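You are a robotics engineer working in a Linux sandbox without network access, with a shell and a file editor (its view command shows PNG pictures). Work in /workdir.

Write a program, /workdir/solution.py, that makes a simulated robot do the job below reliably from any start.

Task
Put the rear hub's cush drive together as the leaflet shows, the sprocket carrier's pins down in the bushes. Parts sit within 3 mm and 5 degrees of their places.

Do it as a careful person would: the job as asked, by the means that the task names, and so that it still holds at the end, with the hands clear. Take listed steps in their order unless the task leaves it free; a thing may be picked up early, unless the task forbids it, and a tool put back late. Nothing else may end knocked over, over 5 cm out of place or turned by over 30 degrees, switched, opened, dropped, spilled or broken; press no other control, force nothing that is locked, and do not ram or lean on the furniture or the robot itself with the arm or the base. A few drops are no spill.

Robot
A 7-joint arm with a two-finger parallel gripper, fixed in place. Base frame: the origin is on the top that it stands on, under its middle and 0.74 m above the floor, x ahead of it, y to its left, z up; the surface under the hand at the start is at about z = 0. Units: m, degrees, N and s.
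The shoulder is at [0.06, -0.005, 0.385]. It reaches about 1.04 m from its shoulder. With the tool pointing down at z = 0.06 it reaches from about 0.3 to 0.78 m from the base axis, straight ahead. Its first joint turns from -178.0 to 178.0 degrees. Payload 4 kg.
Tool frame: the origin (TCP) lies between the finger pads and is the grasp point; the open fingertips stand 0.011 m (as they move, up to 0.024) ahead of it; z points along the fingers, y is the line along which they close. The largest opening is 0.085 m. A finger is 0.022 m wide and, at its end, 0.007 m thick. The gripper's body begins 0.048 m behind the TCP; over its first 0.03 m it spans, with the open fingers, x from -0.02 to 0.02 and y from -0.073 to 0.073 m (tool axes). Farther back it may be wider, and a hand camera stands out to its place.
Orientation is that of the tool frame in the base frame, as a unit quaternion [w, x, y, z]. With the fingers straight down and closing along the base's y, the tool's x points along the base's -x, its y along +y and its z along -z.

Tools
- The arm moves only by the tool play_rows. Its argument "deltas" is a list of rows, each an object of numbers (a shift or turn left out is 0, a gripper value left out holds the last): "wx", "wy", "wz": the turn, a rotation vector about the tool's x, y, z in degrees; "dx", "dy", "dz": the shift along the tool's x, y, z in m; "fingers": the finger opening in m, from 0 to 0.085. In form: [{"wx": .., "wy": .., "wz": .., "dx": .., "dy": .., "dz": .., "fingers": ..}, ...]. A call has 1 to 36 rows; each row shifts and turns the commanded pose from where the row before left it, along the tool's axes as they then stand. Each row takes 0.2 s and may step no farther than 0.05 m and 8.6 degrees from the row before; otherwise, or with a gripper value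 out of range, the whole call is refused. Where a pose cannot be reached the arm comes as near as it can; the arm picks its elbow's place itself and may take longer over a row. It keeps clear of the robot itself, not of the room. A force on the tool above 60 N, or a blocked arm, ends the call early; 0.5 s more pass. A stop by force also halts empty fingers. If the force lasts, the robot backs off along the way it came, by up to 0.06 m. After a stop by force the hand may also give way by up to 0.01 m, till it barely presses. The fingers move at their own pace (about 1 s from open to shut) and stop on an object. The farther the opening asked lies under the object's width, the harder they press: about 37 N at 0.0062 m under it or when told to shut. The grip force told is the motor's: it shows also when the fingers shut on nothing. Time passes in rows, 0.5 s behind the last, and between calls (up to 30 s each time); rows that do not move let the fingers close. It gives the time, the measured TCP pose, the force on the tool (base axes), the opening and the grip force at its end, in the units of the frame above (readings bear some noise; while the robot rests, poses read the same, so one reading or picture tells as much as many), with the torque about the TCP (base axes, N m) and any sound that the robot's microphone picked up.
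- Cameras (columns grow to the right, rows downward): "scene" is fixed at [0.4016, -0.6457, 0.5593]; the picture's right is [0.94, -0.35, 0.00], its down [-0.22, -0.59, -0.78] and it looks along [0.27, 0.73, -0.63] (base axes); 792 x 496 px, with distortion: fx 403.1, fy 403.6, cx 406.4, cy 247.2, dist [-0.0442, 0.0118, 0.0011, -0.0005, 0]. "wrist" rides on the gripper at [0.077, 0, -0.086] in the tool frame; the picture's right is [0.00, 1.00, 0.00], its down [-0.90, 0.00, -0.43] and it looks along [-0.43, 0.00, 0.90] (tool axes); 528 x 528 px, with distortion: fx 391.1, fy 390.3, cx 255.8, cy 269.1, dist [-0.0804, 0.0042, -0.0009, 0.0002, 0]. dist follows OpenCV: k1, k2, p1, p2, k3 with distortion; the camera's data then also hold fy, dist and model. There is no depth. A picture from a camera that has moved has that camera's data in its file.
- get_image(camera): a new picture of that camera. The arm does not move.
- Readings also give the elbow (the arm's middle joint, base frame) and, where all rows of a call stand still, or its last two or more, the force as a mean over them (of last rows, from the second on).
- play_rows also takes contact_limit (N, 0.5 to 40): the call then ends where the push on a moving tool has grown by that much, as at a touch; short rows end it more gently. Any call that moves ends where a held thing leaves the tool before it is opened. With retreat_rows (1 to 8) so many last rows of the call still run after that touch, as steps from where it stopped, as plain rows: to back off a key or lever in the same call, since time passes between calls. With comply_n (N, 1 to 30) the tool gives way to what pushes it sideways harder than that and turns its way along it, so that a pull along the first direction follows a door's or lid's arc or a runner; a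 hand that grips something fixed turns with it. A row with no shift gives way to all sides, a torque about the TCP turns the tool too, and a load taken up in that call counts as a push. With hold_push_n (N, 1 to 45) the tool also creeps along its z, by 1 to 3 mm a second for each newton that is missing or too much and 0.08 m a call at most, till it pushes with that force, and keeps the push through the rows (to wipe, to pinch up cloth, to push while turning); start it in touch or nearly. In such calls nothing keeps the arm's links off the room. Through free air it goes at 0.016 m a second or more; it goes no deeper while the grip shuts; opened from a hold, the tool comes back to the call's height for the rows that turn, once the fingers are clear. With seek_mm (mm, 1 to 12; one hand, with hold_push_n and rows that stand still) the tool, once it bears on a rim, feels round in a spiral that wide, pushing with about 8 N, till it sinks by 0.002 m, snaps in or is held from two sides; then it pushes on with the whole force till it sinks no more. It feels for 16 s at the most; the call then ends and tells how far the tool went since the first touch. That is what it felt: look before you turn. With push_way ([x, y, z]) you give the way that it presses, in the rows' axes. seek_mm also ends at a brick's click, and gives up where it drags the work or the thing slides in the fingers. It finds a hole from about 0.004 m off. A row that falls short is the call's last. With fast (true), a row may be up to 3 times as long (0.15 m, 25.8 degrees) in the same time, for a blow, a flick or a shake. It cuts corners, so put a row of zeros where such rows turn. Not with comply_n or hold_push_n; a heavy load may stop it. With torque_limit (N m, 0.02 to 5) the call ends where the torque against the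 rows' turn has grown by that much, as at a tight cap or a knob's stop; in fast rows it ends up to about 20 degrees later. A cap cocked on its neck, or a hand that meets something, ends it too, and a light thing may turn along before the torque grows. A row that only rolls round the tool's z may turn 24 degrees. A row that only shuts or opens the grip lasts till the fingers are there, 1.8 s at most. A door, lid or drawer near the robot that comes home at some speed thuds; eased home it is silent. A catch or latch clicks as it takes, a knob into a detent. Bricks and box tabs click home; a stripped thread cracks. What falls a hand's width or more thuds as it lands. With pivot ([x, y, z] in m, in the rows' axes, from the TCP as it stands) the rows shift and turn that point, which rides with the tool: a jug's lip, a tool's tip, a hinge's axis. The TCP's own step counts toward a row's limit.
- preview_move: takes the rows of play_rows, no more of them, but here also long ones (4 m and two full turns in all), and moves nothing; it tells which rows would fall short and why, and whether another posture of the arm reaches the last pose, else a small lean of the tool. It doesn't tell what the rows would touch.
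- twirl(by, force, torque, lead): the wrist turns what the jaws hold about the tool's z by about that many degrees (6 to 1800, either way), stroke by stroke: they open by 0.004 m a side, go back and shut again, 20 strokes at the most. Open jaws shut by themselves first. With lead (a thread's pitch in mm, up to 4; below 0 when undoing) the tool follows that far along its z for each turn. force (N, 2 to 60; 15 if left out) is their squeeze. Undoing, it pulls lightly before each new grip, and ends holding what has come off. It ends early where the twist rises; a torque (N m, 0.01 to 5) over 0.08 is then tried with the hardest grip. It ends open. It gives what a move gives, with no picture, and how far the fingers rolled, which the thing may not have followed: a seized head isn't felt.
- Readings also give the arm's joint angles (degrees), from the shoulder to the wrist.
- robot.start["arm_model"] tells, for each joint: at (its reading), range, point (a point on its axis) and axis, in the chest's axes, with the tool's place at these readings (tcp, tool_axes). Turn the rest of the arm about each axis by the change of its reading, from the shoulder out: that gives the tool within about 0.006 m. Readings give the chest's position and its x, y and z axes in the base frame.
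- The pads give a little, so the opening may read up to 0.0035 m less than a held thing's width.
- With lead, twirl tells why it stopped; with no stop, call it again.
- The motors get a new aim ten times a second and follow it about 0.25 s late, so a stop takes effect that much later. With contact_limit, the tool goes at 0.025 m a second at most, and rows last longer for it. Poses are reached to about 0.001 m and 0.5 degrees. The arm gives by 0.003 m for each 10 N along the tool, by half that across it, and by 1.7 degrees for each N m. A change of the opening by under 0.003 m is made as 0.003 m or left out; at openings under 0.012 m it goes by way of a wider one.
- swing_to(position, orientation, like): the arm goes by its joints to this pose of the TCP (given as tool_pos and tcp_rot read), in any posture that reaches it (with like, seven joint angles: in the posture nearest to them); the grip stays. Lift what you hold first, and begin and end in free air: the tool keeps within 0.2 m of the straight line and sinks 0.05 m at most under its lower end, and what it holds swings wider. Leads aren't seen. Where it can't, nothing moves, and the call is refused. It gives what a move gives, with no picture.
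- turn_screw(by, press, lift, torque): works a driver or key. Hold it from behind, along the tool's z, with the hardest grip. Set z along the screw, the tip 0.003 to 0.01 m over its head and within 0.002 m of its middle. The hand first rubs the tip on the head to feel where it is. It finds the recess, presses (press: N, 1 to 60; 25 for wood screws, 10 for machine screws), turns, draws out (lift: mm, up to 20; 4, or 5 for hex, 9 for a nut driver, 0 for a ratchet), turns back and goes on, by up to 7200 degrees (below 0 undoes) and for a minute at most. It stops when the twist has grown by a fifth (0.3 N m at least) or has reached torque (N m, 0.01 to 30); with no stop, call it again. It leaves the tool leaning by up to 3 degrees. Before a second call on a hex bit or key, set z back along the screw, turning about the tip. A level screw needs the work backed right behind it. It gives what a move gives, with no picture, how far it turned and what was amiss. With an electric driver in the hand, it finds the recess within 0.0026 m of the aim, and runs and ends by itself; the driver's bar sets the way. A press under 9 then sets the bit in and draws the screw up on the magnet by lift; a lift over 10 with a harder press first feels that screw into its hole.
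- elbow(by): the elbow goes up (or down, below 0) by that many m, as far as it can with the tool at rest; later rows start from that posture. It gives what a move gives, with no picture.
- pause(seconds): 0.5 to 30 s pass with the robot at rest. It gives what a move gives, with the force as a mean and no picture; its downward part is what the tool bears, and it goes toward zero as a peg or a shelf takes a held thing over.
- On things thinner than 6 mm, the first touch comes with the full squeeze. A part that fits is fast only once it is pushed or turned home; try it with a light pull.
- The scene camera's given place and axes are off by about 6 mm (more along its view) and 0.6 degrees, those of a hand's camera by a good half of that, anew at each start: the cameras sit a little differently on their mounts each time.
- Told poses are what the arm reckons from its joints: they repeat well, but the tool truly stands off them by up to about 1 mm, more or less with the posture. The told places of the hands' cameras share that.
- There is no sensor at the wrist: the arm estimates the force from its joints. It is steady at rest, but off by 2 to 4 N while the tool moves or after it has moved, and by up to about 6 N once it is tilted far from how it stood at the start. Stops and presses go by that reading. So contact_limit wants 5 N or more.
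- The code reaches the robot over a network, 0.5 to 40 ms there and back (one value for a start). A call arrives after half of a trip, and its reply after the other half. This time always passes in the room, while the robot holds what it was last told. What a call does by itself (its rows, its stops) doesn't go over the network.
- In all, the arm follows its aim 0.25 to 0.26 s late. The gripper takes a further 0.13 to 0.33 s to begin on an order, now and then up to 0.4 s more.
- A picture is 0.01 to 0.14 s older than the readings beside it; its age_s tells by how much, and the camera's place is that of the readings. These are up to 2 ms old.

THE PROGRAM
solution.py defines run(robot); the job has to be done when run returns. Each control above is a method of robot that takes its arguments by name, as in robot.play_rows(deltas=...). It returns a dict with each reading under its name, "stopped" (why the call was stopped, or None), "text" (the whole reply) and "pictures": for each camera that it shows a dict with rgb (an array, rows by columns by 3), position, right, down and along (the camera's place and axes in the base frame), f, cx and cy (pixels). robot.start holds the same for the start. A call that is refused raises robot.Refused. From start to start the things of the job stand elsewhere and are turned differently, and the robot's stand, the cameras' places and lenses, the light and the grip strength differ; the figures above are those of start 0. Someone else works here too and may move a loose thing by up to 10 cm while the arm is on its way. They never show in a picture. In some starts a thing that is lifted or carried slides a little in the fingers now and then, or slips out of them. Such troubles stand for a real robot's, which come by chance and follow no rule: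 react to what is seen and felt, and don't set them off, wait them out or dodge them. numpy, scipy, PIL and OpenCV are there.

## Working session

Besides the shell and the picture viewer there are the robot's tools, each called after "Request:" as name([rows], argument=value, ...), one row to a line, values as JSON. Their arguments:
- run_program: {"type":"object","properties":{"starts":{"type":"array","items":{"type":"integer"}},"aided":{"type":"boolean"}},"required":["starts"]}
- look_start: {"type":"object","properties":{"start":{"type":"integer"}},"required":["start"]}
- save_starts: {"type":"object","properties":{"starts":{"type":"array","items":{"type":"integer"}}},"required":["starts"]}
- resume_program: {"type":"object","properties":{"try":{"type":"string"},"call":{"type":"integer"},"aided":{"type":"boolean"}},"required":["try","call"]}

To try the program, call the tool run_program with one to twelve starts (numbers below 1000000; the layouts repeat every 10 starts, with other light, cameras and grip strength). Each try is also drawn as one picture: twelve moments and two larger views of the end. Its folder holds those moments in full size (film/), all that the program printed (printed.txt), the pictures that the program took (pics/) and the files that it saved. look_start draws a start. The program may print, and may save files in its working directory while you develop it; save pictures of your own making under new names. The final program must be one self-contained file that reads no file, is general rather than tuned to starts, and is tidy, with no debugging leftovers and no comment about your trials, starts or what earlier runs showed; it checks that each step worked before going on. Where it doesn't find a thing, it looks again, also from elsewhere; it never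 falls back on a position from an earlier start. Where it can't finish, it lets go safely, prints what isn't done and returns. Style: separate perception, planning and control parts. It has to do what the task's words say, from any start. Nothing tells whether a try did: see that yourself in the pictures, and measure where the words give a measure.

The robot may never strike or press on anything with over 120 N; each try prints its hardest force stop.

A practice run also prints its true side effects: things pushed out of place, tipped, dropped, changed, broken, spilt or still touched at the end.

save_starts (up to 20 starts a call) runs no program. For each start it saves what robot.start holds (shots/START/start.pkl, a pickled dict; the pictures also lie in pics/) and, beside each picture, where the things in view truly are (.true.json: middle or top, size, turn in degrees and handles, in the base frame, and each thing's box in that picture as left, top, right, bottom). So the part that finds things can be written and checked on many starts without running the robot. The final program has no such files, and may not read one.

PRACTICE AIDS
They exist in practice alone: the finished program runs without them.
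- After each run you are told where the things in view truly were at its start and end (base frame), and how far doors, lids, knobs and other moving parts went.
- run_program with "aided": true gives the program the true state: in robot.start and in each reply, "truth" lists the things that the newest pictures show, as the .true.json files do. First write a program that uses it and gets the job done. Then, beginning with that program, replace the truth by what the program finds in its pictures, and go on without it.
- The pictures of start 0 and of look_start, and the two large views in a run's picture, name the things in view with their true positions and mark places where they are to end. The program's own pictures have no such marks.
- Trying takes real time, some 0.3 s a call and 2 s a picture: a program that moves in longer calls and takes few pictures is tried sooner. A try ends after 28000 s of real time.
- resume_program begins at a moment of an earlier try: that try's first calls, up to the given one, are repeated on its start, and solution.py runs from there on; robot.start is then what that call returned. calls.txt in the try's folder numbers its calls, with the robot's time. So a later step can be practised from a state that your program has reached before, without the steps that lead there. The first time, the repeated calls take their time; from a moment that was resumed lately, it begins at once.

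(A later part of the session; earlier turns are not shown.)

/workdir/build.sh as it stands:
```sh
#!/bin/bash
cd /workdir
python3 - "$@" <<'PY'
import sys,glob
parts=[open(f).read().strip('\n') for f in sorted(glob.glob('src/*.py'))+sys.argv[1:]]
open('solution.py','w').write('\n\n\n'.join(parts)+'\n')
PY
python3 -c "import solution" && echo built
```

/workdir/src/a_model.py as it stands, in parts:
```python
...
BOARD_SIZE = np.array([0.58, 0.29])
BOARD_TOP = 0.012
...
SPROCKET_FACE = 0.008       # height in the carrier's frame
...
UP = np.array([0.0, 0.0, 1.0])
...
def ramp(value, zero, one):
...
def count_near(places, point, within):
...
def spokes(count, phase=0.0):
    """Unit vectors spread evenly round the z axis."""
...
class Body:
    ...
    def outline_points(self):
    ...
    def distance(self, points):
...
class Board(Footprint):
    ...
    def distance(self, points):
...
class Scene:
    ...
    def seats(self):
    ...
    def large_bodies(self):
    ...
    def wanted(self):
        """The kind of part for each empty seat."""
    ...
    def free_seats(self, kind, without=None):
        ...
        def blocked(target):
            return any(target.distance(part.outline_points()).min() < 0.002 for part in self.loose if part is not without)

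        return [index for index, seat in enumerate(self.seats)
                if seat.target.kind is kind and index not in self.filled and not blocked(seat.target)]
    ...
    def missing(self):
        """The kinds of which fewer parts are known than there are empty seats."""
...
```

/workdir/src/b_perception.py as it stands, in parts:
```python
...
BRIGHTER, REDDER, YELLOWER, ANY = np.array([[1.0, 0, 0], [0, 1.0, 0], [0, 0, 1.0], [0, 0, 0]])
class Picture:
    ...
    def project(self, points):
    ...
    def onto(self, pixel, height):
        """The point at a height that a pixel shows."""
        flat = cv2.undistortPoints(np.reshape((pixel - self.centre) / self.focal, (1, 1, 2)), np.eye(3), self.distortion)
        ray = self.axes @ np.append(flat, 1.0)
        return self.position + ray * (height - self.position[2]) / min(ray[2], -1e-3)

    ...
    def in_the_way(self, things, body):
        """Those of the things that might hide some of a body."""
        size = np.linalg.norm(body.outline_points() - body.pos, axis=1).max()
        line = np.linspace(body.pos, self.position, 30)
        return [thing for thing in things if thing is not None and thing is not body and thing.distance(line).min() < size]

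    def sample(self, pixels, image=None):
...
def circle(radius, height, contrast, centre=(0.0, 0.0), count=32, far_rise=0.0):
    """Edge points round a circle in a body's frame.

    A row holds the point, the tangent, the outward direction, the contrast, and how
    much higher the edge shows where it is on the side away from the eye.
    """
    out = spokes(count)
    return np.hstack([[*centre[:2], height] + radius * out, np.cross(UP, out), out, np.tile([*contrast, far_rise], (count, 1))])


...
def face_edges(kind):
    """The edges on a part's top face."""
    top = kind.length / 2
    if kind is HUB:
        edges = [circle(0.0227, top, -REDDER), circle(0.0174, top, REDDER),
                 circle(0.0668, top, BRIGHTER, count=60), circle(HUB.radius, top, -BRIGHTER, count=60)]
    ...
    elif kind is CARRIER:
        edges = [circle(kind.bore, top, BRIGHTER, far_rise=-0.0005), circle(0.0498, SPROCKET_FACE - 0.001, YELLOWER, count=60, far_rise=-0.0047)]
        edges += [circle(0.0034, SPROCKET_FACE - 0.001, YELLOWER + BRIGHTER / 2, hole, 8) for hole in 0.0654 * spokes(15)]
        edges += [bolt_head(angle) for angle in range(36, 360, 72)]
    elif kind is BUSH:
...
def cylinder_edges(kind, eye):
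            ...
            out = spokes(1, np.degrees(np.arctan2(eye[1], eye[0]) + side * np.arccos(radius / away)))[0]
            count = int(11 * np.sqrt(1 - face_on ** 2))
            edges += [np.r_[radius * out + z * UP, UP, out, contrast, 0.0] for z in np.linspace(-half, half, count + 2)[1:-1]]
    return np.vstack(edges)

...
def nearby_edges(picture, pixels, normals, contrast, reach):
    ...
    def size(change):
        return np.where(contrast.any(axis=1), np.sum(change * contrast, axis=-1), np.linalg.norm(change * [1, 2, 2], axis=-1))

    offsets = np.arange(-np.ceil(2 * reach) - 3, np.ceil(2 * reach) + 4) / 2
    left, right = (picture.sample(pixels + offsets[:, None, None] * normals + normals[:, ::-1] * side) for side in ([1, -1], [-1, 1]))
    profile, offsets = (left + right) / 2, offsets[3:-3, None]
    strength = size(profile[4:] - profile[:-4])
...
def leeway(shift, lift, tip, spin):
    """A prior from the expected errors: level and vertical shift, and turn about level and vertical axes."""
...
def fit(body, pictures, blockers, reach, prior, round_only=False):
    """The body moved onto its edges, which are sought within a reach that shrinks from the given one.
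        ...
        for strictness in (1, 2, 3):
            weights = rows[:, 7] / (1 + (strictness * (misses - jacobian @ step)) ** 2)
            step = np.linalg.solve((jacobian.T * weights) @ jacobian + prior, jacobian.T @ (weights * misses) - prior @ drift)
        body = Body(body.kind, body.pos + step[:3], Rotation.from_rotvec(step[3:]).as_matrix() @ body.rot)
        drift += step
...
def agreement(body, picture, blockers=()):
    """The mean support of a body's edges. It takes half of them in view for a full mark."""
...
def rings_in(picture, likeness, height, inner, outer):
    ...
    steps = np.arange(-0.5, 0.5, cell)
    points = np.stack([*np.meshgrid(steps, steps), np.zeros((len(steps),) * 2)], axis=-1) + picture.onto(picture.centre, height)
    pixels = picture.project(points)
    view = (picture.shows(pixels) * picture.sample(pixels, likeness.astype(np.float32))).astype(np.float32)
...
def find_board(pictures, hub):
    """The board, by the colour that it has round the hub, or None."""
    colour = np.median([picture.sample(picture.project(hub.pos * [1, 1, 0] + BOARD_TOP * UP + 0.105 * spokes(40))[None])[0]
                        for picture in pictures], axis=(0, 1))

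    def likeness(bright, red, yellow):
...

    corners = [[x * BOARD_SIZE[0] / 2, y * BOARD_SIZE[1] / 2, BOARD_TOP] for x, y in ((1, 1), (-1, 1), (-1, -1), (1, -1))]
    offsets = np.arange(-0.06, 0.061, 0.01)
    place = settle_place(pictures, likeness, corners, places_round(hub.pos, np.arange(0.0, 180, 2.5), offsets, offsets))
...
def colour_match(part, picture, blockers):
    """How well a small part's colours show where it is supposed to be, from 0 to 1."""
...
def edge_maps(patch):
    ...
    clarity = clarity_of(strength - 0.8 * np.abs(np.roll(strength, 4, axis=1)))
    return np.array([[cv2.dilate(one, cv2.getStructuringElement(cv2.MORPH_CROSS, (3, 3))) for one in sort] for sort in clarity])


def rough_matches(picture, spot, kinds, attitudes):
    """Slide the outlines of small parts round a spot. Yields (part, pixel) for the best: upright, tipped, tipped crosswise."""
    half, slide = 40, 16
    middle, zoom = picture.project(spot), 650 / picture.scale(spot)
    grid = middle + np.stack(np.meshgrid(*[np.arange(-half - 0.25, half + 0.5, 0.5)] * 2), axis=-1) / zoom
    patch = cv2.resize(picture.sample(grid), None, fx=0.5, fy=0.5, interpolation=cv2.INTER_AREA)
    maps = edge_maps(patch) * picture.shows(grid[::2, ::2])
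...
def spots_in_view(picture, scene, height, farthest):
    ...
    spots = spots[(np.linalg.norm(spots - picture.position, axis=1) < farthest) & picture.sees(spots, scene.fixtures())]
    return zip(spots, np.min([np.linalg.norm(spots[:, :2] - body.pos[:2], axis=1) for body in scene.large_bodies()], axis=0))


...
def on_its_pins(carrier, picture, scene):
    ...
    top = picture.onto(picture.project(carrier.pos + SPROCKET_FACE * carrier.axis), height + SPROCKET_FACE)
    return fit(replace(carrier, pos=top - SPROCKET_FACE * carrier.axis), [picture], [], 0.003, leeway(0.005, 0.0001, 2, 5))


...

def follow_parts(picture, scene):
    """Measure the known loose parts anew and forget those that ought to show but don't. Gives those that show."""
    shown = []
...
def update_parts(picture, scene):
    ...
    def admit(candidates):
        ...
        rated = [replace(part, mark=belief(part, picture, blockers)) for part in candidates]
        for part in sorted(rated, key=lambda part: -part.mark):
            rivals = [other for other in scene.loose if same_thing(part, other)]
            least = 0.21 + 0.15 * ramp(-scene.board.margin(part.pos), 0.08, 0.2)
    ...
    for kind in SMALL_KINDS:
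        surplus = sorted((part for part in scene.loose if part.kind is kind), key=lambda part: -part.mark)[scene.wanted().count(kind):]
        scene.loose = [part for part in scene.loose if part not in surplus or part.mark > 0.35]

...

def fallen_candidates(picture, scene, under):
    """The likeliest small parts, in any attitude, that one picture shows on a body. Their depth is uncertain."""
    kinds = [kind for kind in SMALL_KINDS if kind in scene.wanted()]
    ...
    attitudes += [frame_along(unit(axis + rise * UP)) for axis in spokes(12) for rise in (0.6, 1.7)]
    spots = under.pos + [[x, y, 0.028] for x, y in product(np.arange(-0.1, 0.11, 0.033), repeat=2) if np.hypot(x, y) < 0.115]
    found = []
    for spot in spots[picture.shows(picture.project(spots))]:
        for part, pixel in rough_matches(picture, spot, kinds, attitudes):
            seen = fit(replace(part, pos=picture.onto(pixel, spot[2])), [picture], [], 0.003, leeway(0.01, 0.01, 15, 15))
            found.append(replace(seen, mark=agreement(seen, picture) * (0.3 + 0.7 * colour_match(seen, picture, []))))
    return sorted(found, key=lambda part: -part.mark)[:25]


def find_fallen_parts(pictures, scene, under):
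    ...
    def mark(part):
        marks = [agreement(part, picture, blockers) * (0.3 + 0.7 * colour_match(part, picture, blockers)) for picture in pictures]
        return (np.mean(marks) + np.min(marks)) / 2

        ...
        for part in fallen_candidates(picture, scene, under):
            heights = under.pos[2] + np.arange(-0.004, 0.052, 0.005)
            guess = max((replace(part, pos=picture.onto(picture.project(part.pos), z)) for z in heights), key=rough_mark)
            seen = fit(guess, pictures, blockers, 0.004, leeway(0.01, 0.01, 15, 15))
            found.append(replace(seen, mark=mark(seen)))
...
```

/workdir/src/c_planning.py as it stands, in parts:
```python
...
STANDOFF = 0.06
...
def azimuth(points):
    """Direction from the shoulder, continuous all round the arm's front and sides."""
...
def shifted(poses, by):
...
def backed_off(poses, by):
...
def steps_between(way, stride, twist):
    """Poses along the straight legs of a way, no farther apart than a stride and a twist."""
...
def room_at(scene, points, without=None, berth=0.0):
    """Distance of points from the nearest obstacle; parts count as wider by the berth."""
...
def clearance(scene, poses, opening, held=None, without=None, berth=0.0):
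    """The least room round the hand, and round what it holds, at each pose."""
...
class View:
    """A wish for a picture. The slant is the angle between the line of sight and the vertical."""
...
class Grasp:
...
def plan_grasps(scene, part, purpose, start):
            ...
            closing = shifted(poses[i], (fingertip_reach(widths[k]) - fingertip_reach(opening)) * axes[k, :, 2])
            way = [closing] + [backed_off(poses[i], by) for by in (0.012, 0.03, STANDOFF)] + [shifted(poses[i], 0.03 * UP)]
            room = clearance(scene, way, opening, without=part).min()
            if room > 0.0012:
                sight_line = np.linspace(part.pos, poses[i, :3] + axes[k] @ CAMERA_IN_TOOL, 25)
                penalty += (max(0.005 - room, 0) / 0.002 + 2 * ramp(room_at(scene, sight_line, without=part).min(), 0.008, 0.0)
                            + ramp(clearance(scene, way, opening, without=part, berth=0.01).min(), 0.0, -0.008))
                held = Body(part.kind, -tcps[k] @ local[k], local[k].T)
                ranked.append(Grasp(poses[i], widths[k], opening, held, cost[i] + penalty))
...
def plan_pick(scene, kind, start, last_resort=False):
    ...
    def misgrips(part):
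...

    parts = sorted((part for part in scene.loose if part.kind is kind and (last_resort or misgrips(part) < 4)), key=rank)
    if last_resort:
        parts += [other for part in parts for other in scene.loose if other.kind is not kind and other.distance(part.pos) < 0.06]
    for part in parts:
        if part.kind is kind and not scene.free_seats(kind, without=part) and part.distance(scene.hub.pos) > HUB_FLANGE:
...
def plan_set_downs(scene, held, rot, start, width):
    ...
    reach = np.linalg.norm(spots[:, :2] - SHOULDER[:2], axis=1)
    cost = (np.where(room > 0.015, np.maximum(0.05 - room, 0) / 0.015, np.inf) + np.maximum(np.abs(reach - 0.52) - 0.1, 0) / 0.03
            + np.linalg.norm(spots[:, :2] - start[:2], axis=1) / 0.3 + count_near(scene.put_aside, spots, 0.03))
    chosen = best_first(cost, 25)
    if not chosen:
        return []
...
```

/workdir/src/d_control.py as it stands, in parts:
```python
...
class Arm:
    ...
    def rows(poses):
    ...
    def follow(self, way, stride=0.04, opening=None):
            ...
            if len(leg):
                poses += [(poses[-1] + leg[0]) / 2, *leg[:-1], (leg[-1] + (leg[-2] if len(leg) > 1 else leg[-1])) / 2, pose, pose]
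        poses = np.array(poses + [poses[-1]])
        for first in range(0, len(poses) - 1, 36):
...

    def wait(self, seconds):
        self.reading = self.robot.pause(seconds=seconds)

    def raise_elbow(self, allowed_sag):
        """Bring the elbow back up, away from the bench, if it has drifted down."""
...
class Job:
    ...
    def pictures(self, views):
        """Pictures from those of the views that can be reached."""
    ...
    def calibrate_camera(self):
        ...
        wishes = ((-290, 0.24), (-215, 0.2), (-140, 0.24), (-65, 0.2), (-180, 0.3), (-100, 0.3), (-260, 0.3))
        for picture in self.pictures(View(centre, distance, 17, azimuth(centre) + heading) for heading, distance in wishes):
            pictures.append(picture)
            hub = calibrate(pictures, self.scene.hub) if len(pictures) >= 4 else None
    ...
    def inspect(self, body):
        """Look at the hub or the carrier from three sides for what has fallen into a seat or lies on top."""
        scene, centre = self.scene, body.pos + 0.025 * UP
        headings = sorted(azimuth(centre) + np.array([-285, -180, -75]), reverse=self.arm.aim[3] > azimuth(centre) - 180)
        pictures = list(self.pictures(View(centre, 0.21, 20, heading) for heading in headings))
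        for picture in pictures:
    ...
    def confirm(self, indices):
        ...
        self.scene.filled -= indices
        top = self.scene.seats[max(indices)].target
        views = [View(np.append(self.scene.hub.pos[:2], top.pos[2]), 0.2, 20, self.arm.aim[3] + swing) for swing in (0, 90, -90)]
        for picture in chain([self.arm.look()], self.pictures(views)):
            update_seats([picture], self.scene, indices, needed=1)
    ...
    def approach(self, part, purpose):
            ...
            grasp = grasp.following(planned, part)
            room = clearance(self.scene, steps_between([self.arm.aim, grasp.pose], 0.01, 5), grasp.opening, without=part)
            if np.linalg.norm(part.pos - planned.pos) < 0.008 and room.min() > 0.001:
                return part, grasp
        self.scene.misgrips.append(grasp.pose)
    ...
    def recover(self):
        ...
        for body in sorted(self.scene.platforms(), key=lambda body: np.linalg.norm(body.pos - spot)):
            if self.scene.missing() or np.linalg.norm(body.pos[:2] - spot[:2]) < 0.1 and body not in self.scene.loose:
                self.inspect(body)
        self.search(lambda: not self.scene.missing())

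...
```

```bash
cd /workdir && grep -n "wait" dev/inject.py; cat dev/inject.py | head -50; python3 - <<'E'
def sub(p, pairs):
    s=open(p).read()
    for a,b in pairs:
        assert s.count(a)==1,(p,a,s.count(a))
        s=s.replace(a,b)
    open(p,'w').write(s)
sub('src/a_model.py',[
("""            return any(target.distance(part.outline_points()).min() < 0.002 for part in self.loose if part is not without)
""","""            return any(target.distance(part.outline_points()).min() < 0.002
                       for part in self.loose if part is not without)
""")])
sub('src/b_perception.py',[
("""        flat = cv2.undistortPoints(np.reshape((pixel - self.centre) / self.focal, (1, 1, 2)), np.eye(3), self.distortion)
        ray = self.axes @ np.append(flat, 1.0)
""","""        distorted = np.reshape((pixel - self.centre) / self.focal, (1, 1, 2))
        ray = self.axes @ np.append(cv2.undistortPoints(distorted, np.eye(3), self.distortion), 1.0)
"""),
("""        return [thing for thing in things if thing is not None and thing is not body and thing.distance(line).min() < size]
""","""        return [thing for thing in things if thing is not body and thing.distance(line).min() < size]
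"""),
("""    return np.hstack([[*centre[:2], height] + radius * out, np.cross(UP, out), out, np.tile([*contrast, far_rise], (count, 1))])
""","""    points = [*centre[:2], height] + radius * out
    return np.hstack([points, np.cross(UP, out), out, np.tile([*contrast, far_rise], (count, 1))])
"""),
("""        edges = [circle(kind.bore, top, BRIGHTER, far_rise=-0.0005), circle(0.0498, SPROCKET_FACE - 0.001, YELLOWER, count=60, far_rise=-0.0047)]
        edges += [circle(0.0034, SPROCKET_FACE - 0.001, YELLOWER + BRIGHTER / 2, hole, 8) for hole in 0.0654 * spokes(15)]
""","""        face = SPROCKET_FACE - 0.001
        edges = [circle(kind.bore, top, BRIGHTER, far_rise=-0.0005),
                 circle(0.0498, face, YELLOWER, count=60, far_rise=-0.0047)]
        edges += [circle(0.0034, face, YELLOWER + BRIGHTER / 2, hole, 8) for hole in 0.0654 * spokes(15)]
"""),
("""            count = int(11 * np.sqrt(1 - face_on ** 2))
            edges += [np.r_[radius * out + z * UP, UP, out, contrast, 0.0] for z in np.linspace(-half, half, count + 2)[1:-1]]
""","""            heights = np.linspace(-half, half, int(11 * np.sqrt(1 - face_on ** 2)) + 2)[1:-1]
            edges += [np.r_[radius * out + z * UP, UP, out, contrast, 0.0] for z in heights]
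"""),
("""        return np.where(contrast.any(axis=1), np.sum(change * contrast, axis=-1), np.linalg.norm(change * [1, 2, 2], axis=-1))
""","""        signed, unsigned = np.sum(change * contrast, axis=-1), np.linalg.norm(change * [1, 2, 2], axis=-1)
        return np.where(contrast.any(axis=1), signed, unsigned)
"""),
("""    left, right = (picture.sample(pixels + offsets[:, None, None] * normals + normals[:, ::-1] * side) for side in ([1, -1], [-1, 1]))
""","""    across = pixels + offsets[:, None, None] * normals
    left, right = (picture.sample(across + normals[:, ::-1] * side) for side in ([1, -1], [-1, 1]))
"""),
("""            weights = rows[:, 7] / (1 + (strictness * (misses - jacobian @ step)) ** 2)
            step = np.linalg.solve((jacobian.T * weights) @ jacobian + prior, jacobian.T @ (weights * misses) - prior @ drift)
""","""            weighted = jacobian.T * rows[:, 7] / (1 + (strictness * (misses - jacobian @ step)) ** 2)
            step = np.linalg.solve(weighted @ jacobian + prior, weighted @ misses - prior @ drift)
"""),
("""    points = np.stack([*np.meshgrid(steps, steps), np.zeros((len(steps),) * 2)], axis=-1) + picture.onto(picture.centre, height)
""","""    grid = np.stack([*np.meshgrid(steps, steps), np.zeros((len(steps),) * 2)], axis=-1)
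    points = picture.onto(picture.centre, height) + grid
"""),
("""    colour = np.median([picture.sample(picture.project(hub.pos * [1, 1, 0] + BOARD_TOP * UP + 0.105 * spokes(40))[None])[0]
                        for picture in pictures], axis=(0, 1))
""","""    ring = np.append(hub.pos[:2], BOARD_TOP) + 0.105 * spokes(40)
    colour = np.median([picture.sample(picture.project(ring)) for picture in pictures], axis=(0, 1))
"""),
("""    corners = [[x * BOARD_SIZE[0] / 2, y * BOARD_SIZE[1] / 2, BOARD_TOP] for x, y in ((1, 1), (-1, 1), (-1, -1), (1, -1))]
""","""    corners = [np.append(signs * BOARD_SIZE / 2, BOARD_TOP) for signs in ((1, 1), (-1, 1), (-1, -1), (1, -1))]
"""),
("""    return np.array([[cv2.dilate(one, cv2.getStructuringElement(cv2.MORPH_CROSS, (3, 3))) for one in sort] for sort in clarity])
""","""    cross = cv2.getStructuringElement(cv2.MORPH_CROSS, (3, 3))
    return np.array([[cv2.dilate(one, cross) for one in sort] for sort in clarity])
"""),
('''    """Slide the outlines of small parts round a spot. Yields (part, pixel) for the best: upright, tipped, tipped crosswise."""
''','''    """Slide the outlines of small parts round a spot.

    Yields (part, pixel) for the best match of each kind: upright, tipped over, and tipped over crosswise to that.
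    """
'''),
("""    return zip(spots, np.min([np.linalg.norm(spots[:, :2] - body.pos[:2], axis=1) for body in scene.large_bodies()], axis=0))
""","""    distances = [np.linalg.norm(spots[:, :2] - body.pos[:2], axis=1) for body in scene.large_bodies()]
    return zip(spots, np.min(distances, axis=0))
"""),
("""    return fit(replace(carrier, pos=top - SPROCKET_FACE * carrier.axis), [picture], [], 0.003, leeway(0.005, 0.0001, 2, 5))
""","""    guess = replace(carrier, pos=top - SPROCKET_FACE * carrier.axis)
    return fit(guess, [picture], [], 0.003, leeway(0.005, 0.0001, 2, 5))
"""),
("""        surplus = sorted((part for part in scene.loose if part.kind is kind), key=lambda part: -part.mark)[scene.wanted().count(kind):]
""","""        surplus = surest_first(part for part in scene.loose if part.kind is kind)[scene.wanted().count(kind):]
"""),
("""        for part in sorted(rated, key=lambda part: -part.mark):
""","""        for part in surest_first(rated):
"""),
("""    return sorted(found, key=lambda part: -part.mark)[:25]
""","""    return surest_first(found)[:25]
"""),
("""    return sorted(found, key=lambda part: -part.mark)
""","""    return surest_first(found)
"""),
("""def follow_parts(picture, scene):
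""","""def surest_first(parts):
    return sorted(parts, key=lambda part: -part.mark)


def follow_parts(picture, scene):
"""),
("""    spots = under.pos + [[x, y, 0.028] for x, y in product(np.arange(-0.1, 0.11, 0.033), repeat=2) if np.hypot(x, y) < 0.115]
""","""    steps = np.arange(-0.1, 0.11, 0.033)
    spots = under.pos + [[x, y, 0.028] for x, y in product(steps, steps) if np.hypot(x, y) < 0.115]
"""),
("""            seen = fit(replace(part, pos=picture.onto(pixel, spot[2])), [picture], [], 0.003, leeway(0.01, 0.01, 15, 15))
            found.append(replace(seen, mark=agreement(seen, picture) * (0.3 + 0.7 * colour_match(seen, picture, []))))
""","""            guess = replace(part, pos=picture.onto(pixel, spot[2]))
            seen = fit(guess, [picture], [], 0.003, leeway(0.01, 0.01, 15, 15))
            found.append(replace(seen, mark=fallen_mark(seen, picture, [])))
"""),
("""def fallen_candidates(picture, scene, under):
""","""def fallen_mark(part, picture, blockers):
    \"\"\"How well a picture bears out a part on bare metal, whose gleam may tint it.\"\"\"
    return agreement(part, picture, blockers) * (0.3 + 0.7 * colour_match(part, picture, blockers))


def fallen_candidates(picture, scene, under):
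"""),
("""        marks = [agreement(part, picture, blockers) * (0.3 + 0.7 * colour_match(part, picture, blockers)) for picture in pictures]
""","""        marks = [fallen_mark(part, picture, blockers) for picture in pictures]
"""),
("""            heights = under.pos[2] + np.arange(-0.004, 0.052, 0.005)
            guess = max((replace(part, pos=picture.onto(picture.project(part.pos), z)) for z in heights), key=rough_mark)
""","""            pixel, heights = picture.project(part.pos), under.pos[2] + np.arange(-0.004, 0.052, 0.005)
            guess = max((replace(part, pos=picture.onto(pixel, z)) for z in heights), key=rough_mark)
"""),
])
sub('src/c_planning.py',[
("""            way = [closing] + [backed_off(poses[i], by) for by in (0.012, 0.03, STANDOFF)] + [shifted(poses[i], 0.03 * UP)]
""","""            way = [closing, shifted(poses[i], 0.03 * UP), *[backed_off(poses[i], by) for by in (0.012, 0.03, STANDOFF)]]
"""),
("""                penalty += (max(0.005 - room, 0) / 0.002 + 2 * ramp(room_at(scene, sight_line, without=part).min(), 0.008, 0.0)
                            + ramp(clearance(scene, way, opening, without=part, berth=0.01).min(), 0.0, -0.008))
""","""                hidden = ramp(room_at(scene, sight_line, without=part).min(), 0.008, 0.0)
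                crowded = ramp(clearance(scene, way, opening, without=part, berth=0.01).min(), 0.0, -0.008)
                penalty += max(0.005 - room, 0) / 0.002 + 2 * hidden + crowded
"""),
("""    parts = sorted((part for part in scene.loose if part.kind is kind and (last_resort or misgrips(part) < 4)), key=rank)
    if last_resort:
        parts += [other for part in parts for other in scene.loose if other.kind is not kind and other.distance(part.pos) < 0.06]
""","""    parts = sorted((part for part in scene.loose if part.kind is kind), key=rank)
    if last_resort:
        parts += [other for part in parts for other in scene.loose
                  if other.kind is not kind and other.distance(part.pos) < 0.06]
    else:
        parts = [part for part in parts if misgrips(part) < 4]
"""),
("""    cost = (np.where(room > 0.015, np.maximum(0.05 - room, 0) / 0.015, np.inf) + np.maximum(np.abs(reach - 0.52) - 0.1, 0) / 0.03
            + np.linalg.norm(spots[:, :2] - start[:2], axis=1) / 0.3 + count_near(scene.put_aside, spots, 0.03))
""","""    cost = (np.where(room > 0.015, np.maximum(0.05 - room, 0) / 0.015, np.inf)
            + np.maximum(np.abs(reach - 0.52) - 0.1, 0) / 0.03
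            + np.linalg.norm(spots[:, :2] - start[:2], axis=1) / 0.3 + count_near(scene.put_aside, spots, 0.03))
"""),
])
sub('src/d_control.py',[
("""                poses += [(poses[-1] + leg[0]) / 2, *leg[:-1], (leg[-1] + (leg[-2] if len(leg) > 1 else leg[-1])) / 2, pose, pose]
""","""                poses += [(poses[-1] + leg[0]) / 2, *leg[:-1], leg[-2:].mean(axis=0), pose, pose]
"""),
("""    def wait(self, seconds):
        self.reading = self.robot.pause(seconds=seconds)

""",""),
("""        for picture in self.pictures(View(centre, distance, 17, azimuth(centre) + heading) for heading, distance in wishes):
""","""        views = [View(centre, distance, 17, azimuth(centre) + heading) for heading, distance in wishes]
        for picture in self.pictures(views):
"""),
("""        headings = sorted(azimuth(centre) + np.array([-285, -180, -75]), reverse=self.arm.aim[3] > azimuth(centre) - 180)
""","""        middle = azimuth(centre) - 180
        headings = sorted([middle - 105, middle, middle + 105], reverse=bool(self.arm.aim[3] > middle))
"""),
("""        top = self.scene.seats[max(indices)].target
        views = [View(np.append(self.scene.hub.pos[:2], top.pos[2]), 0.2, 20, self.arm.aim[3] + swing) for swing in (0, 90, -90)]
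""","""        centre = np.append(self.scene.hub.pos[:2], self.scene.seats[max(indices)].target.pos[2])
        views = [View(centre, 0.2, 20, self.arm.aim[3] + swing) for swing in (0, 90, -90)]
"""),
("""            room = clearance(self.scene, steps_between([self.arm.aim, grasp.pose], 0.01, 5), grasp.opening, without=part)
            if np.linalg.norm(part.pos - planned.pos) < 0.008 and room.min() > 0.001:
""","""            way_in = steps_between([self.arm.aim, grasp.pose], 0.01, 5)
            room = clearance(self.scene, way_in, grasp.opening, without=part).min()
            if np.linalg.norm(part.pos - planned.pos) < 0.008 and room > 0.001:
"""),
("""            if self.scene.missing() or np.linalg.norm(body.pos[:2] - spot[:2]) < 0.1 and body not in self.scene.loose:
                self.inspect(body)
""","""            over_assembly = body not in self.scene.loose and np.linalg.norm(body.pos[:2] - spot[:2]) < 0.1
            if over_assembly or self.scene.missing():
                self.inspect(body)
"""),
])
E
./build.sh; awk 'length>120 {print FILENAME":"FNR": "length": "$0}' src/*.py; grep -n "in_the_way\|blockers =\|blockers=" src/*.py | cut -c1-170
```

```text
15:        self.arm.set_jaws(self.grasp.width+.012); self.arm.wait(.5)
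# ---------------- fault injection (development only) ----------------
RNG=None; DROPPED=set()
_line_up=Job.line_up
def line_up(self,index):
    global RNG
    if RNG is None: RNG=np.random.default_rng(int(abs(self.arm.robot.start['tool_pos'][0]*1e4+self.arm.robot.start['tool_pos'][1]*1e7+self.arm.mount[0]*1e9)))
    if index not in DROPPED and RNG.random()<DROP_CHANCE[index]:
        DROPPED.add(index); kind=self.grasp.held.kind
        for _ in range(50):
            off=np.append(spokes(1,RNG.uniform(0,360))[0,:2]*RNG.choice([RNG.uniform(0.002,0.012),RNG.uniform(0.012,0.08),RNG.uniform(0.012,0.08)]),RNG.uniform(0,.025))
            goal=shifted(self.arm.aim,off); up=shifted(self.arm.aim,off*[0,0,1])
            if clearance(self.scene,steps_between([up,goal],.005,5),self.grasp.width+.02,self.grasp.held).min()>0.006 and np.isfinite(strain(goal,1)): break
        self.arm.follow([up,goal],stride=.02)
        print('DROP',index,kind.name,np.round(off*1e3).tolist(),'from hub',np.round((self.held_part.pos-self.scene.hub.pos)*1e3).tolist())
        self.arm.set_jaws(self.grasp.width+.012); self.arm.wait(.5)
        self.arm.follow([shifted(self.arm.aim,.03*UP)],stride=.02); self.arm.set_jaws(0.0)
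        self.arm.look()
        T=[body_of(t) for t in STATE['truth'] if t['name']==kind.name]
        print('   landed',[(np.round(np.array(t['centre'])*1e3).tolist(),t['tilt']) for t in STATE['truth'] if t['name']==kind.name and not any(np.linalg.norm(b.pos-t['centre'])<.005 for b in self.scene.bodies())])
        raise Setback('injected drop')
    return _line_up(self,index)
Job.line_up=line_up
DROP_CHANCE=[1,1,.3,1,.3,1,1,1]
built
src/b_perception.py:73:    def in_the_way(self, things, body):
src/b_perception.py:236:    drift, hiding = np.zeros(6), [picture.in_the_way(blockers, body) for picture in pictures]
src/b_perception.py:252:    seen = picture.sees(edges[:, :3], picture.in_the_way(blockers, body))
src/b_perception.py:260:def agreement(body, picture, blockers=()):
src/b_perception.py:398:        pixels = picture.project(points[picture.sees(points, picture.in_the_way(blockers, part))])
src/b_perception.py:589:        blockers = scene.solids(without=part)
src/b_perception.py:610:        blockers = scene.fixtures() + scene.large_bodies()
src/b_perception.py:634:    blockers = [scene.hub, *scene.fitted()]
src/b_perception.py:679:    blockers = [*scene.large_bodies(), *scene.fitted()]
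src/d_control.py:296:        picture, blockers = self.arm.look(), self.scene.solids(without=part)
```

```bash
cd /workdir && sed -i 's/self.arm.wait(.5)/self.arm.reading=self.arm.robot.pause(seconds=.5)/' dev/inject.py && ./build.sh && cp -r src backup/src_017 && cp solution.py backup/clean_017.py && wc -l solution.py
```

```text
built
1877 solution.py
```

Request:
run_program(starts=[630,631,632,633,634,635,636,637,638,639], aided=false)

```text
start 630: the program ran to its end; ended at 307 s after 170 calls; force stops 0; side effects: none; picture: runs/017_start630/film.png
truly, at the start (base frame, m): brass distance tube middle [0.349, 0.428, 0.031], turned -15.0 degrees; cush bush middle [0.292, 0.606, 0.027], turned -107.0 degrees; cush bush middle [0.12, 0.656, 0.027], turned 82.0 degrees; cush bush middle [0.238, 0.651, 0.027], turned 81.0 degrees; cush bush middle [0.148, 0.516, 0.027], turned 43.0 degrees; cush bush middle [0.354, 0.597, 0.027], turned -16.0 degrees; sprocket carrier middle [0.287, 0.148, 0.037], turned -171.0 degrees; black axle spacer middle [0.336, 0.476, 0.03], turned -90.0 degrees; rear wheel hub middle [0.205, 0.38, 0.028], turned -90.0 degrees
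truly, at the end (base frame, m): brass distance tube middle [0.205, 0.38, 0.043], turned -12.0 degrees; sprocket carrier middle [0.205, 0.379, 0.061], turned -162.0 degrees; black axle spacer middle [0.205, 0.379, 0.08], turned -87.0 degrees; rear wheel hub middle [0.205, 0.38, 0.028], turned -90.0 degrees; rear hub board middle [0.24, 0.38, 0.006], turned -90.0 degrees; cush drive leaflet middle [0.513, 0.372, 0.133], turned -91.0 degrees
The cush drive is together.

start 631: the program ran to its end; ended at 512 s after 273 calls; force stops 0; side effects: none; picture: runs/017_start631/film.png
truly, at the start (base frame, m): brass distance tube middle [0.402, 0.596, 0.031], turned -109.0 degrees; cush bush middle [0.224, 0.635, 0.027], turned -112.0 degrees; cush bush middle [0.465, 0.703, 0.015], turned -88.0 degrees; cush bush middle [0.211, 0.704, 0.027], turned -132.0 degrees; cush bush middle [0.176, 0.565, 0.027], turned 112.0 degrees; cush bush middle [0.365, 0.64, 0.027], turned -90.0 degrees; sprocket carrier middle [0.315, 0.209, 0.037], turned -172.0 degrees; black axle spacer middle [0.336, 0.578, 0.03], turned -8.0 degrees; cush drive leaflet middle [0.56, 0.456, 0.133], turned -89.0 degrees; rear wheel hub middle [0.255, 0.43, 0.028], turned -90.0 degrees; rear hub board middle [0.29, 0.43, 0.006], turned -90.0 degrees
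truly, at the end (base frame, m): brass distance tube middle [0.257, 0.426, 0.043], turned -108.0 degrees; sprocket carrier middle [0.257, 0.426, 0.061], turned -164.0 degrees; black axle spacer middle [0.257, 0.426, 0.08], turned -10.0 degrees; rear wheel hub middle [0.257, 0.425, 0.028], turned -92.0 degrees; rear hub board middle [0.29, 0.43, 0.006], turned -90.0 degrees; cush drive leaflet middle [0.56, 0.456, 0.133], turned -89.0 degrees
Looking again: the brass distance tube is not down in its seat.
Looking again: the cush bush is not down in its seat.
Looking again: the arm stopped short (stopped in row 5: the held thing left the tool; the commanded pose is now the measured one).
The cush drive is together.

start 632: the program ran to its end; ended at 528 s after 280 calls; force stops 0; side effects: none; picture: runs/017_start632/film.png
truly, at the start (base frame, m): brass distance tube middle [0.382, 0.534, 0.031], turned 87.0 degrees; cush bush middle [0.057, 0.529, 0.015], turned 93.0 degrees; cush bush middle [0.066, 0.696, 0.015], turned -89.0 degrees; cush bush middle [0.419, 0.704, 0.015], turned 87.0 degrees; cush bush middle [0.192, 0.59, 0.027], turned 101.0 degrees; cush bush middle [0.263, 0.651, 0.027], turned 27.0 degrees; sprocket carrier middle [0.24, 0.23, 0.037], turned -90.0 degrees; black axle spacer middle [0.366, 0.285, 0.03], turned -126.0 degrees; rear wheel hub middle [0.205, 0.43, 0.028], turned -90.0 degrees; rear hub board middle [0.24, 0.43, 0.006], turned -90.0 degrees; cush drive leaflet middle [0.513, 0.42, 0.133], turned -90.0 degrees
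truly, at the end (base frame, m): brass distance tube middle [0.205, 0.43, 0.043], turned 87.0 degrees; cush bush middle [0.167, 0.403, 0.039], turned -112.0 degrees; cush bush middle [0.22, 0.385, 0.039], turned -119.0 degrees; sprocket carrier middle [0.205, 0.431, 0.061], turned -90.0 degrees; black axle spacer middle [0.205, 0.43, 0.08], turned -126.0 degrees; rear wheel hub middle [0.205, 0.43, 0.028], turned -90.0 degrees; rear hub board middle [0.24, 0.43, 0.006], turned -90.0 degrees; cush drive leaflet middle [0.513, 0.42, 0.133], turned -90.0 degrees
Looking again: the arm stopped short (stopped in row 6: the held thing left the tool; the commanded pose is now the measured one).
Looking again: the arm stopped short (stopped in row 14: the held thing left the tool; the commanded pose is now the measured one).
The cush drive is together.

start 633: the program ran to its end; ended at 433 s after 238 calls; force stops 0; side effects: none; picture: runs/017_start633/film.png
truly, at the start (base frame, m): brass distance tube middle [0.454, 0.377, 0.013], turned 90.0 degrees; cush bush middle [0.308, 0.753, 0.015], turned -179.0 degrees; cush bush middle [0.191, 0.604, 0.027], turned -117.0 degrees; cush bush middle [0.377, 0.692, 0.027], turned 123.0 degrees; cush bush middle [0.123, 0.55, 0.015], turned 90.0 degrees; cush bush middle [0.365, 0.64, 0.027], turned -90.0 degrees; sprocket carrier middle [0.377, 0.191, 0.037], turned 177.0 degrees; black axle spacer middle [0.382, 0.373, 0.03], turned 25.0 degrees; rear wheel hub middle [0.255, 0.43, 0.028], turned -90.0 degrees; rear hub board middle [0.29, 0.43, 0.006], turned -90.0 degrees; cush drive leaflet middle [0.571, 0.43, 0.133], turned -90.0 degrees
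truly, at the end (base frame, m): brass distance tube middle [0.255, 0.43, 0.043], turned -66.0 degrees; cush bush middle [0.27, 0.385, 0.039], turned -102.0 degrees; sprocket carrier middle [0.256, 0.431, 0.061], turned -162.0 degrees; black axle spacer middle [0.256, 0.431, 0.08], turned 23.0 degrees; rear wheel hub middle [0.255, 0.43, 0.028], turned -90.0 degrees; rear hub board middle [0.29, 0.43, 0.006], turned -90.0 degrees; cush drive leaflet middle [0.571, 0.43, 0.133], turned -90.0 degrees
Looking again: the cush bush is not as it was seen.
The cush drive is together.

start 634: the program ran to its end; ended at 415 s after 229 calls; force stops 0; side effects: none; picture: runs/017_start634/film.png
truly, at the start (base frame, m): brass distance tube middle [0.379, 0.557, 0.031], turned 23.0 degrees; cush bush middle [0.127, 0.555, 0.027], turned -5.0 degrees; cush bush middle [0.152, 0.717, 0.027], turned -65.0 degrees; cush bush middle [0.278, 0.694, 0.027], turned 38.0 degrees; cush bush middle [0.345, 0.755, 0.015], turned 3.0 degrees; cush bush middle [0.358, 0.651, 0.027], turned 167.0 degrees; sprocket carrier middle [0.291, 0.168, 0.037], turned -107.0 degrees; black axle spacer middle [0.335, 0.429, 0.03], turned 63.0 degrees; cush drive leaflet middle [0.512, 0.428, 0.133], turned -90.0 degrees; orange t-shirt middle [0.303, -0.102, 0.035], its own corners (two of the hem, then the upper outer ends) [[0.298, -0.183, 0.002], [0.28, -0.107, 0.001], [0.401, -0.086, 0.001], [0.23, -0.163, 0.003]], the middle of its top edge [0.356, -0.01, 0.002], 17% lying open; rear hub board middle [0.24, 0.43, 0.006], turned -90.0 degrees; rear wheel hub middle [0.205, 0.43, 0.028], turned -90.0 degrees
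truly, at the end (base frame, m): brass distance tube middle [0.205, 0.43, 0.043], turned 23.0 degrees; sprocket carrier middle [0.206, 0.43, 0.061], turned -90.0 degrees; black axle spacer middle [0.206, 0.43, 0.08], turned 64.0 degrees; rear wheel hub middle [0.205, 0.43, 0.028], turned -90.0 degrees; rear hub board middle [0.24, 0.43, 0.006], turned -90.0 degrees; cush drive leaflet middle [0.512, 0.428, 0.133], turned -90.0 degrees
Looking again: the arm stopped short (stopped in row 7: the held thing left the tool; the commanded pose is now the measured one).
Looking again: the arm stopped short (stopped in row 7: the held thing left the tool; the commanded pose is now the measured one).
The cush drive is together.

start 635: the program ran to its end; ended at 328 s after 184 calls; force stops 0; side effects: none; picture: runs/017_start635/film.png
truly, at the start (base frame, m): brass distance tube middle [0.371, 0.343, 0.031], turned -37.0 degrees; cush bush middle [0.242, 0.575, 0.027], turned 162.0 degrees; cush bush middle [0.145, 0.566, 0.027], turned 149.0 degrees; cush bush middle [0.235, 0.702, 0.027], turned 93.0 degrees; cush bush middle [0.306, 0.759, 0.015], turned -177.0 degrees; cush bush middle [0.292, 0.647, 0.027], turned 66.0 degrees; sprocket carrier middle [0.24, 0.23, 0.037], turned -90.0 degrees; black axle spacer middle [0.38, 0.617, 0.03], turned -45.0 degrees
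truly, at the end (base frame, m): brass distance tube middle [0.205, 0.43, 0.043], turned -37.0 degrees; sprocket carrier middle [0.206, 0.43, 0.061], turned -90.0 degrees; black axle spacer middle [0.206, 0.43, 0.08], turned -45.0 degrees; rear wheel hub middle [0.205, 0.43, 0.028], turned -90.0 degrees; rear hub board middle [0.24, 0.43, 0.006], turned -90.0 degrees; cush drive leaflet middle [0.517, 0.43, 0.133], turned -90.0 degrees
The cush drive is together.

start 636: the program ran to its end; ended at 356 s after 200 calls; force stops 0; side effects: none; picture: runs/017_start636/film.png
truly, at the start (base frame, m): brass distance tube middle [0.379, 0.323, 0.031], turned -134.0 degrees; cush bush middle [0.165, 0.521, 0.027], turned -126.0 degrees; cush bush middle [0.124, 0.654, 0.015], turned 89.0 degrees; cush bush middle [0.228, 0.642, 0.027], turned -9.0 degrees; cush bush middle [0.325, 0.607, 0.027], turned 107.0 degrees; cush bush middle [0.316, 0.522, 0.027], turned 106.0 degrees; sprocket carrier middle [0.29, 0.18, 0.037], turned -90.0 degrees; black axle spacer middle [0.416, 0.389, 0.03], turned 141.0 degrees; rear wheel hub middle [0.255, 0.38, 0.028], turned -90.0 degrees; rear hub board middle [0.29, 0.38, 0.006], turned -90.0 degrees
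truly, at the end (base frame, m): brass distance tube middle [0.255, 0.38, 0.043], turned -132.0 degrees; sprocket carrier middle [0.255, 0.379, 0.061], turned -90.0 degrees; black axle spacer middle [0.255, 0.379, 0.08], turned 146.0 degrees; rear wheel hub middle [0.255, 0.38, 0.028], turned -90.0 degrees; rear hub board middle [0.29, 0.38, 0.006], turned -90.0 degrees; cush drive leaflet middle [0.564, 0.389, 0.133], turned -89.0 degrees
Looking again: the arm stopped short (out of reach).
The cush drive is together.

start 637: the program ran to its end; ended at 311 s after 182 calls; force stops 0; side effects: none; picture: runs/017_start637/film.png
truly, at the start (base frame, m): brass distance tube middle [0.311, 0.344, 0.031], turned 32.0 degrees; cush bush middle [0.189, 0.709, 0.027], turned 78.0 degrees; cush bush middle [0.088, 0.695, 0.027], turned 150.0 degrees; cush bush middle [0.158, 0.602, 0.027], turned -178.0 degrees; cush bush middle [0.254, 0.809, 0.015], turned -3.0 degrees; cush bush middle [0.265, 0.69, 0.027], turned -90.0 degrees; sprocket carrier middle [0.19, 0.28, 0.037], turned -90.0 degrees; black axle spacer middle [0.316, 0.452, 0.03], turned -80.0 degrees; rear wheel hub middle [0.155, 0.48, 0.028], turned -90.0 degrees; rear hub board middle [0.19, 0.48, 0.006], turned -90.0 degrees; cush drive leaflet middle [0.459, 0.507, 0.133], turned -91.0 degrees
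truly, at the end (base frame, m): brass distance tube middle [0.155, 0.48, 0.043], turned 32.0 degrees; sprocket carrier middle [0.156, 0.481, 0.061], turned -90.0 degrees; black axle spacer middle [0.156, 0.481, 0.08], turned -82.0 degrees; rear wheel hub middle [0.155, 0.48, 0.028], turned -90.0 degrees; rear hub board middle [0.19, 0.48, 0.006], turned -90.0 degrees; cush drive leaflet middle [0.459, 0.507, 0.133], turned -91.0 degrees
The cush drive is together.

start 638: the program ran to its end; ended at 233 s after 99 calls; force stops 0; side effects: none; picture: runs/017_start638/film.png
truly, at the start (base frame, m): brass distance tube middle [0.354, 0.614, 0.013], turned 90.0 degrees; cush bush middle [0.019, 0.692, 0.015], turned 88.0 degrees; cush bush middle [0.182, 0.567, 0.027], turned -55.0 degrees; cush bush middle [0.121, 0.71, 0.027], turned -111.0 degrees; cush bush middle [0.114, 0.601, 0.027], turned -25.0 degrees; cush bush middle [0.265, 0.64, 0.027], turned -90.0 degrees; sprocket carrier middle [0.242, 0.151, 0.036], turned 106.0 degrees; black axle spacer middle [0.354, 0.335, 0.015], turned 89.0 degrees; rear wheel hub middle [0.155, 0.43, 0.028], turned -90.0 degrees; rear hub board middle [0.19, 0.43, 0.006], turned -90.0 degrees
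truly, at the end (base frame, m): brass distance tube middle [0.354, 0.614, 0.013], turned 90.0 degrees; cush bush middle [0.019, 0.692, 0.015], turned 88.0 degrees; cush bush middle [0.182, 0.567, 0.027], turned -55.0 degrees; cush bush middle [0.121, 0.71, 0.027], turned -111.0 degrees; cush bush middle [0.265, 0.64, 0.027], turned -90.0 degrees; sprocket carrier middle [0.242, 0.151, 0.036], turned 106.0 degrees; black axle spacer middle [0.354, 0.335, 0.015], turned 89.0 degrees; cush drive leaflet middle [0.472, 0.43, 0.133], turned -90.0 degrees; rear hub board middle [0.19, 0.43, 0.006], turned -90.0 degrees; rear wheel hub middle [0.155, 0.43, 0.028], turned -90.0 degrees
Looking again: the brass distance tube is not as it was seen.
Looking again: the brass distance tube is not as it was seen.
Looking again: the brass distance tube is not as it was seen.
Looking again: the brass distance tube is not as it was seen.
Looking again: the brass distance tube is not as it was seen.
Looking again: the brass distance tube is not as it was seen.
Looking again: the brass distance tube is not as it was seen.
Looking again: the brass distance tube is not as it was seen.
Looking again: the brass distance tube is not as it was seen.
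Looking again: the brass distance tube is not as it was seen.
Not done. Still to fit: brass distance tube, cush bush, cush bush, cush bush, cush bush, cush bush, sprocket carrier, black axle spacer.

start 639: the program ran to its end; ended at 352 s after 201 calls; force stops 0; side effects: none; picture: runs/017_start639/film.png
truly, at the start (base frame, m): brass distance tube middle [0.422, 0.539, 0.031], turned 18.0 degrees; cush bush middle [0.244, 0.807, 0.015], turned -4.0 degrees; cush bush middle [0.167, 0.609, 0.027], turned 119.0 degrees; cush bush middle [0.319, 0.765, 0.027], turned 177.0 degrees; cush bush middle [0.151, 0.723, 0.027], turned -162.0 degrees; cush bush middle [0.314, 0.69, 0.027], turned -103.0 degrees; sprocket carrier middle [0.29, 0.28, 0.037], turned -90.0 degrees; black axle spacer middle [0.454, 0.307, 0.015], turned 89.0 degrees; rear wheel hub middle [0.255, 0.48, 0.028], turned -90.0 degrees; rear hub board middle [0.29, 0.48, 0.006], turned -90.0 degrees; cush drive leaflet middle [0.571, 0.48, 0.133], turned -90.0 degrees
truly, at the end (base frame, m): brass distance tube middle [0.255, 0.48, 0.043], turned 19.0 degrees; sprocket carrier middle [0.256, 0.481, 0.061], turned -90.0 degrees; black axle spacer middle [0.255, 0.481, 0.08], turned -17.0 degrees; rear wheel hub middle [0.255, 0.48, 0.028], turned -90.0 degrees; rear hub board middle [0.29, 0.48, 0.006], turned -90.0 degrees; cush drive leaflet middle [0.571, 0.48, 0.133], turned -90.0 degrees
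The cush drive is together.
```

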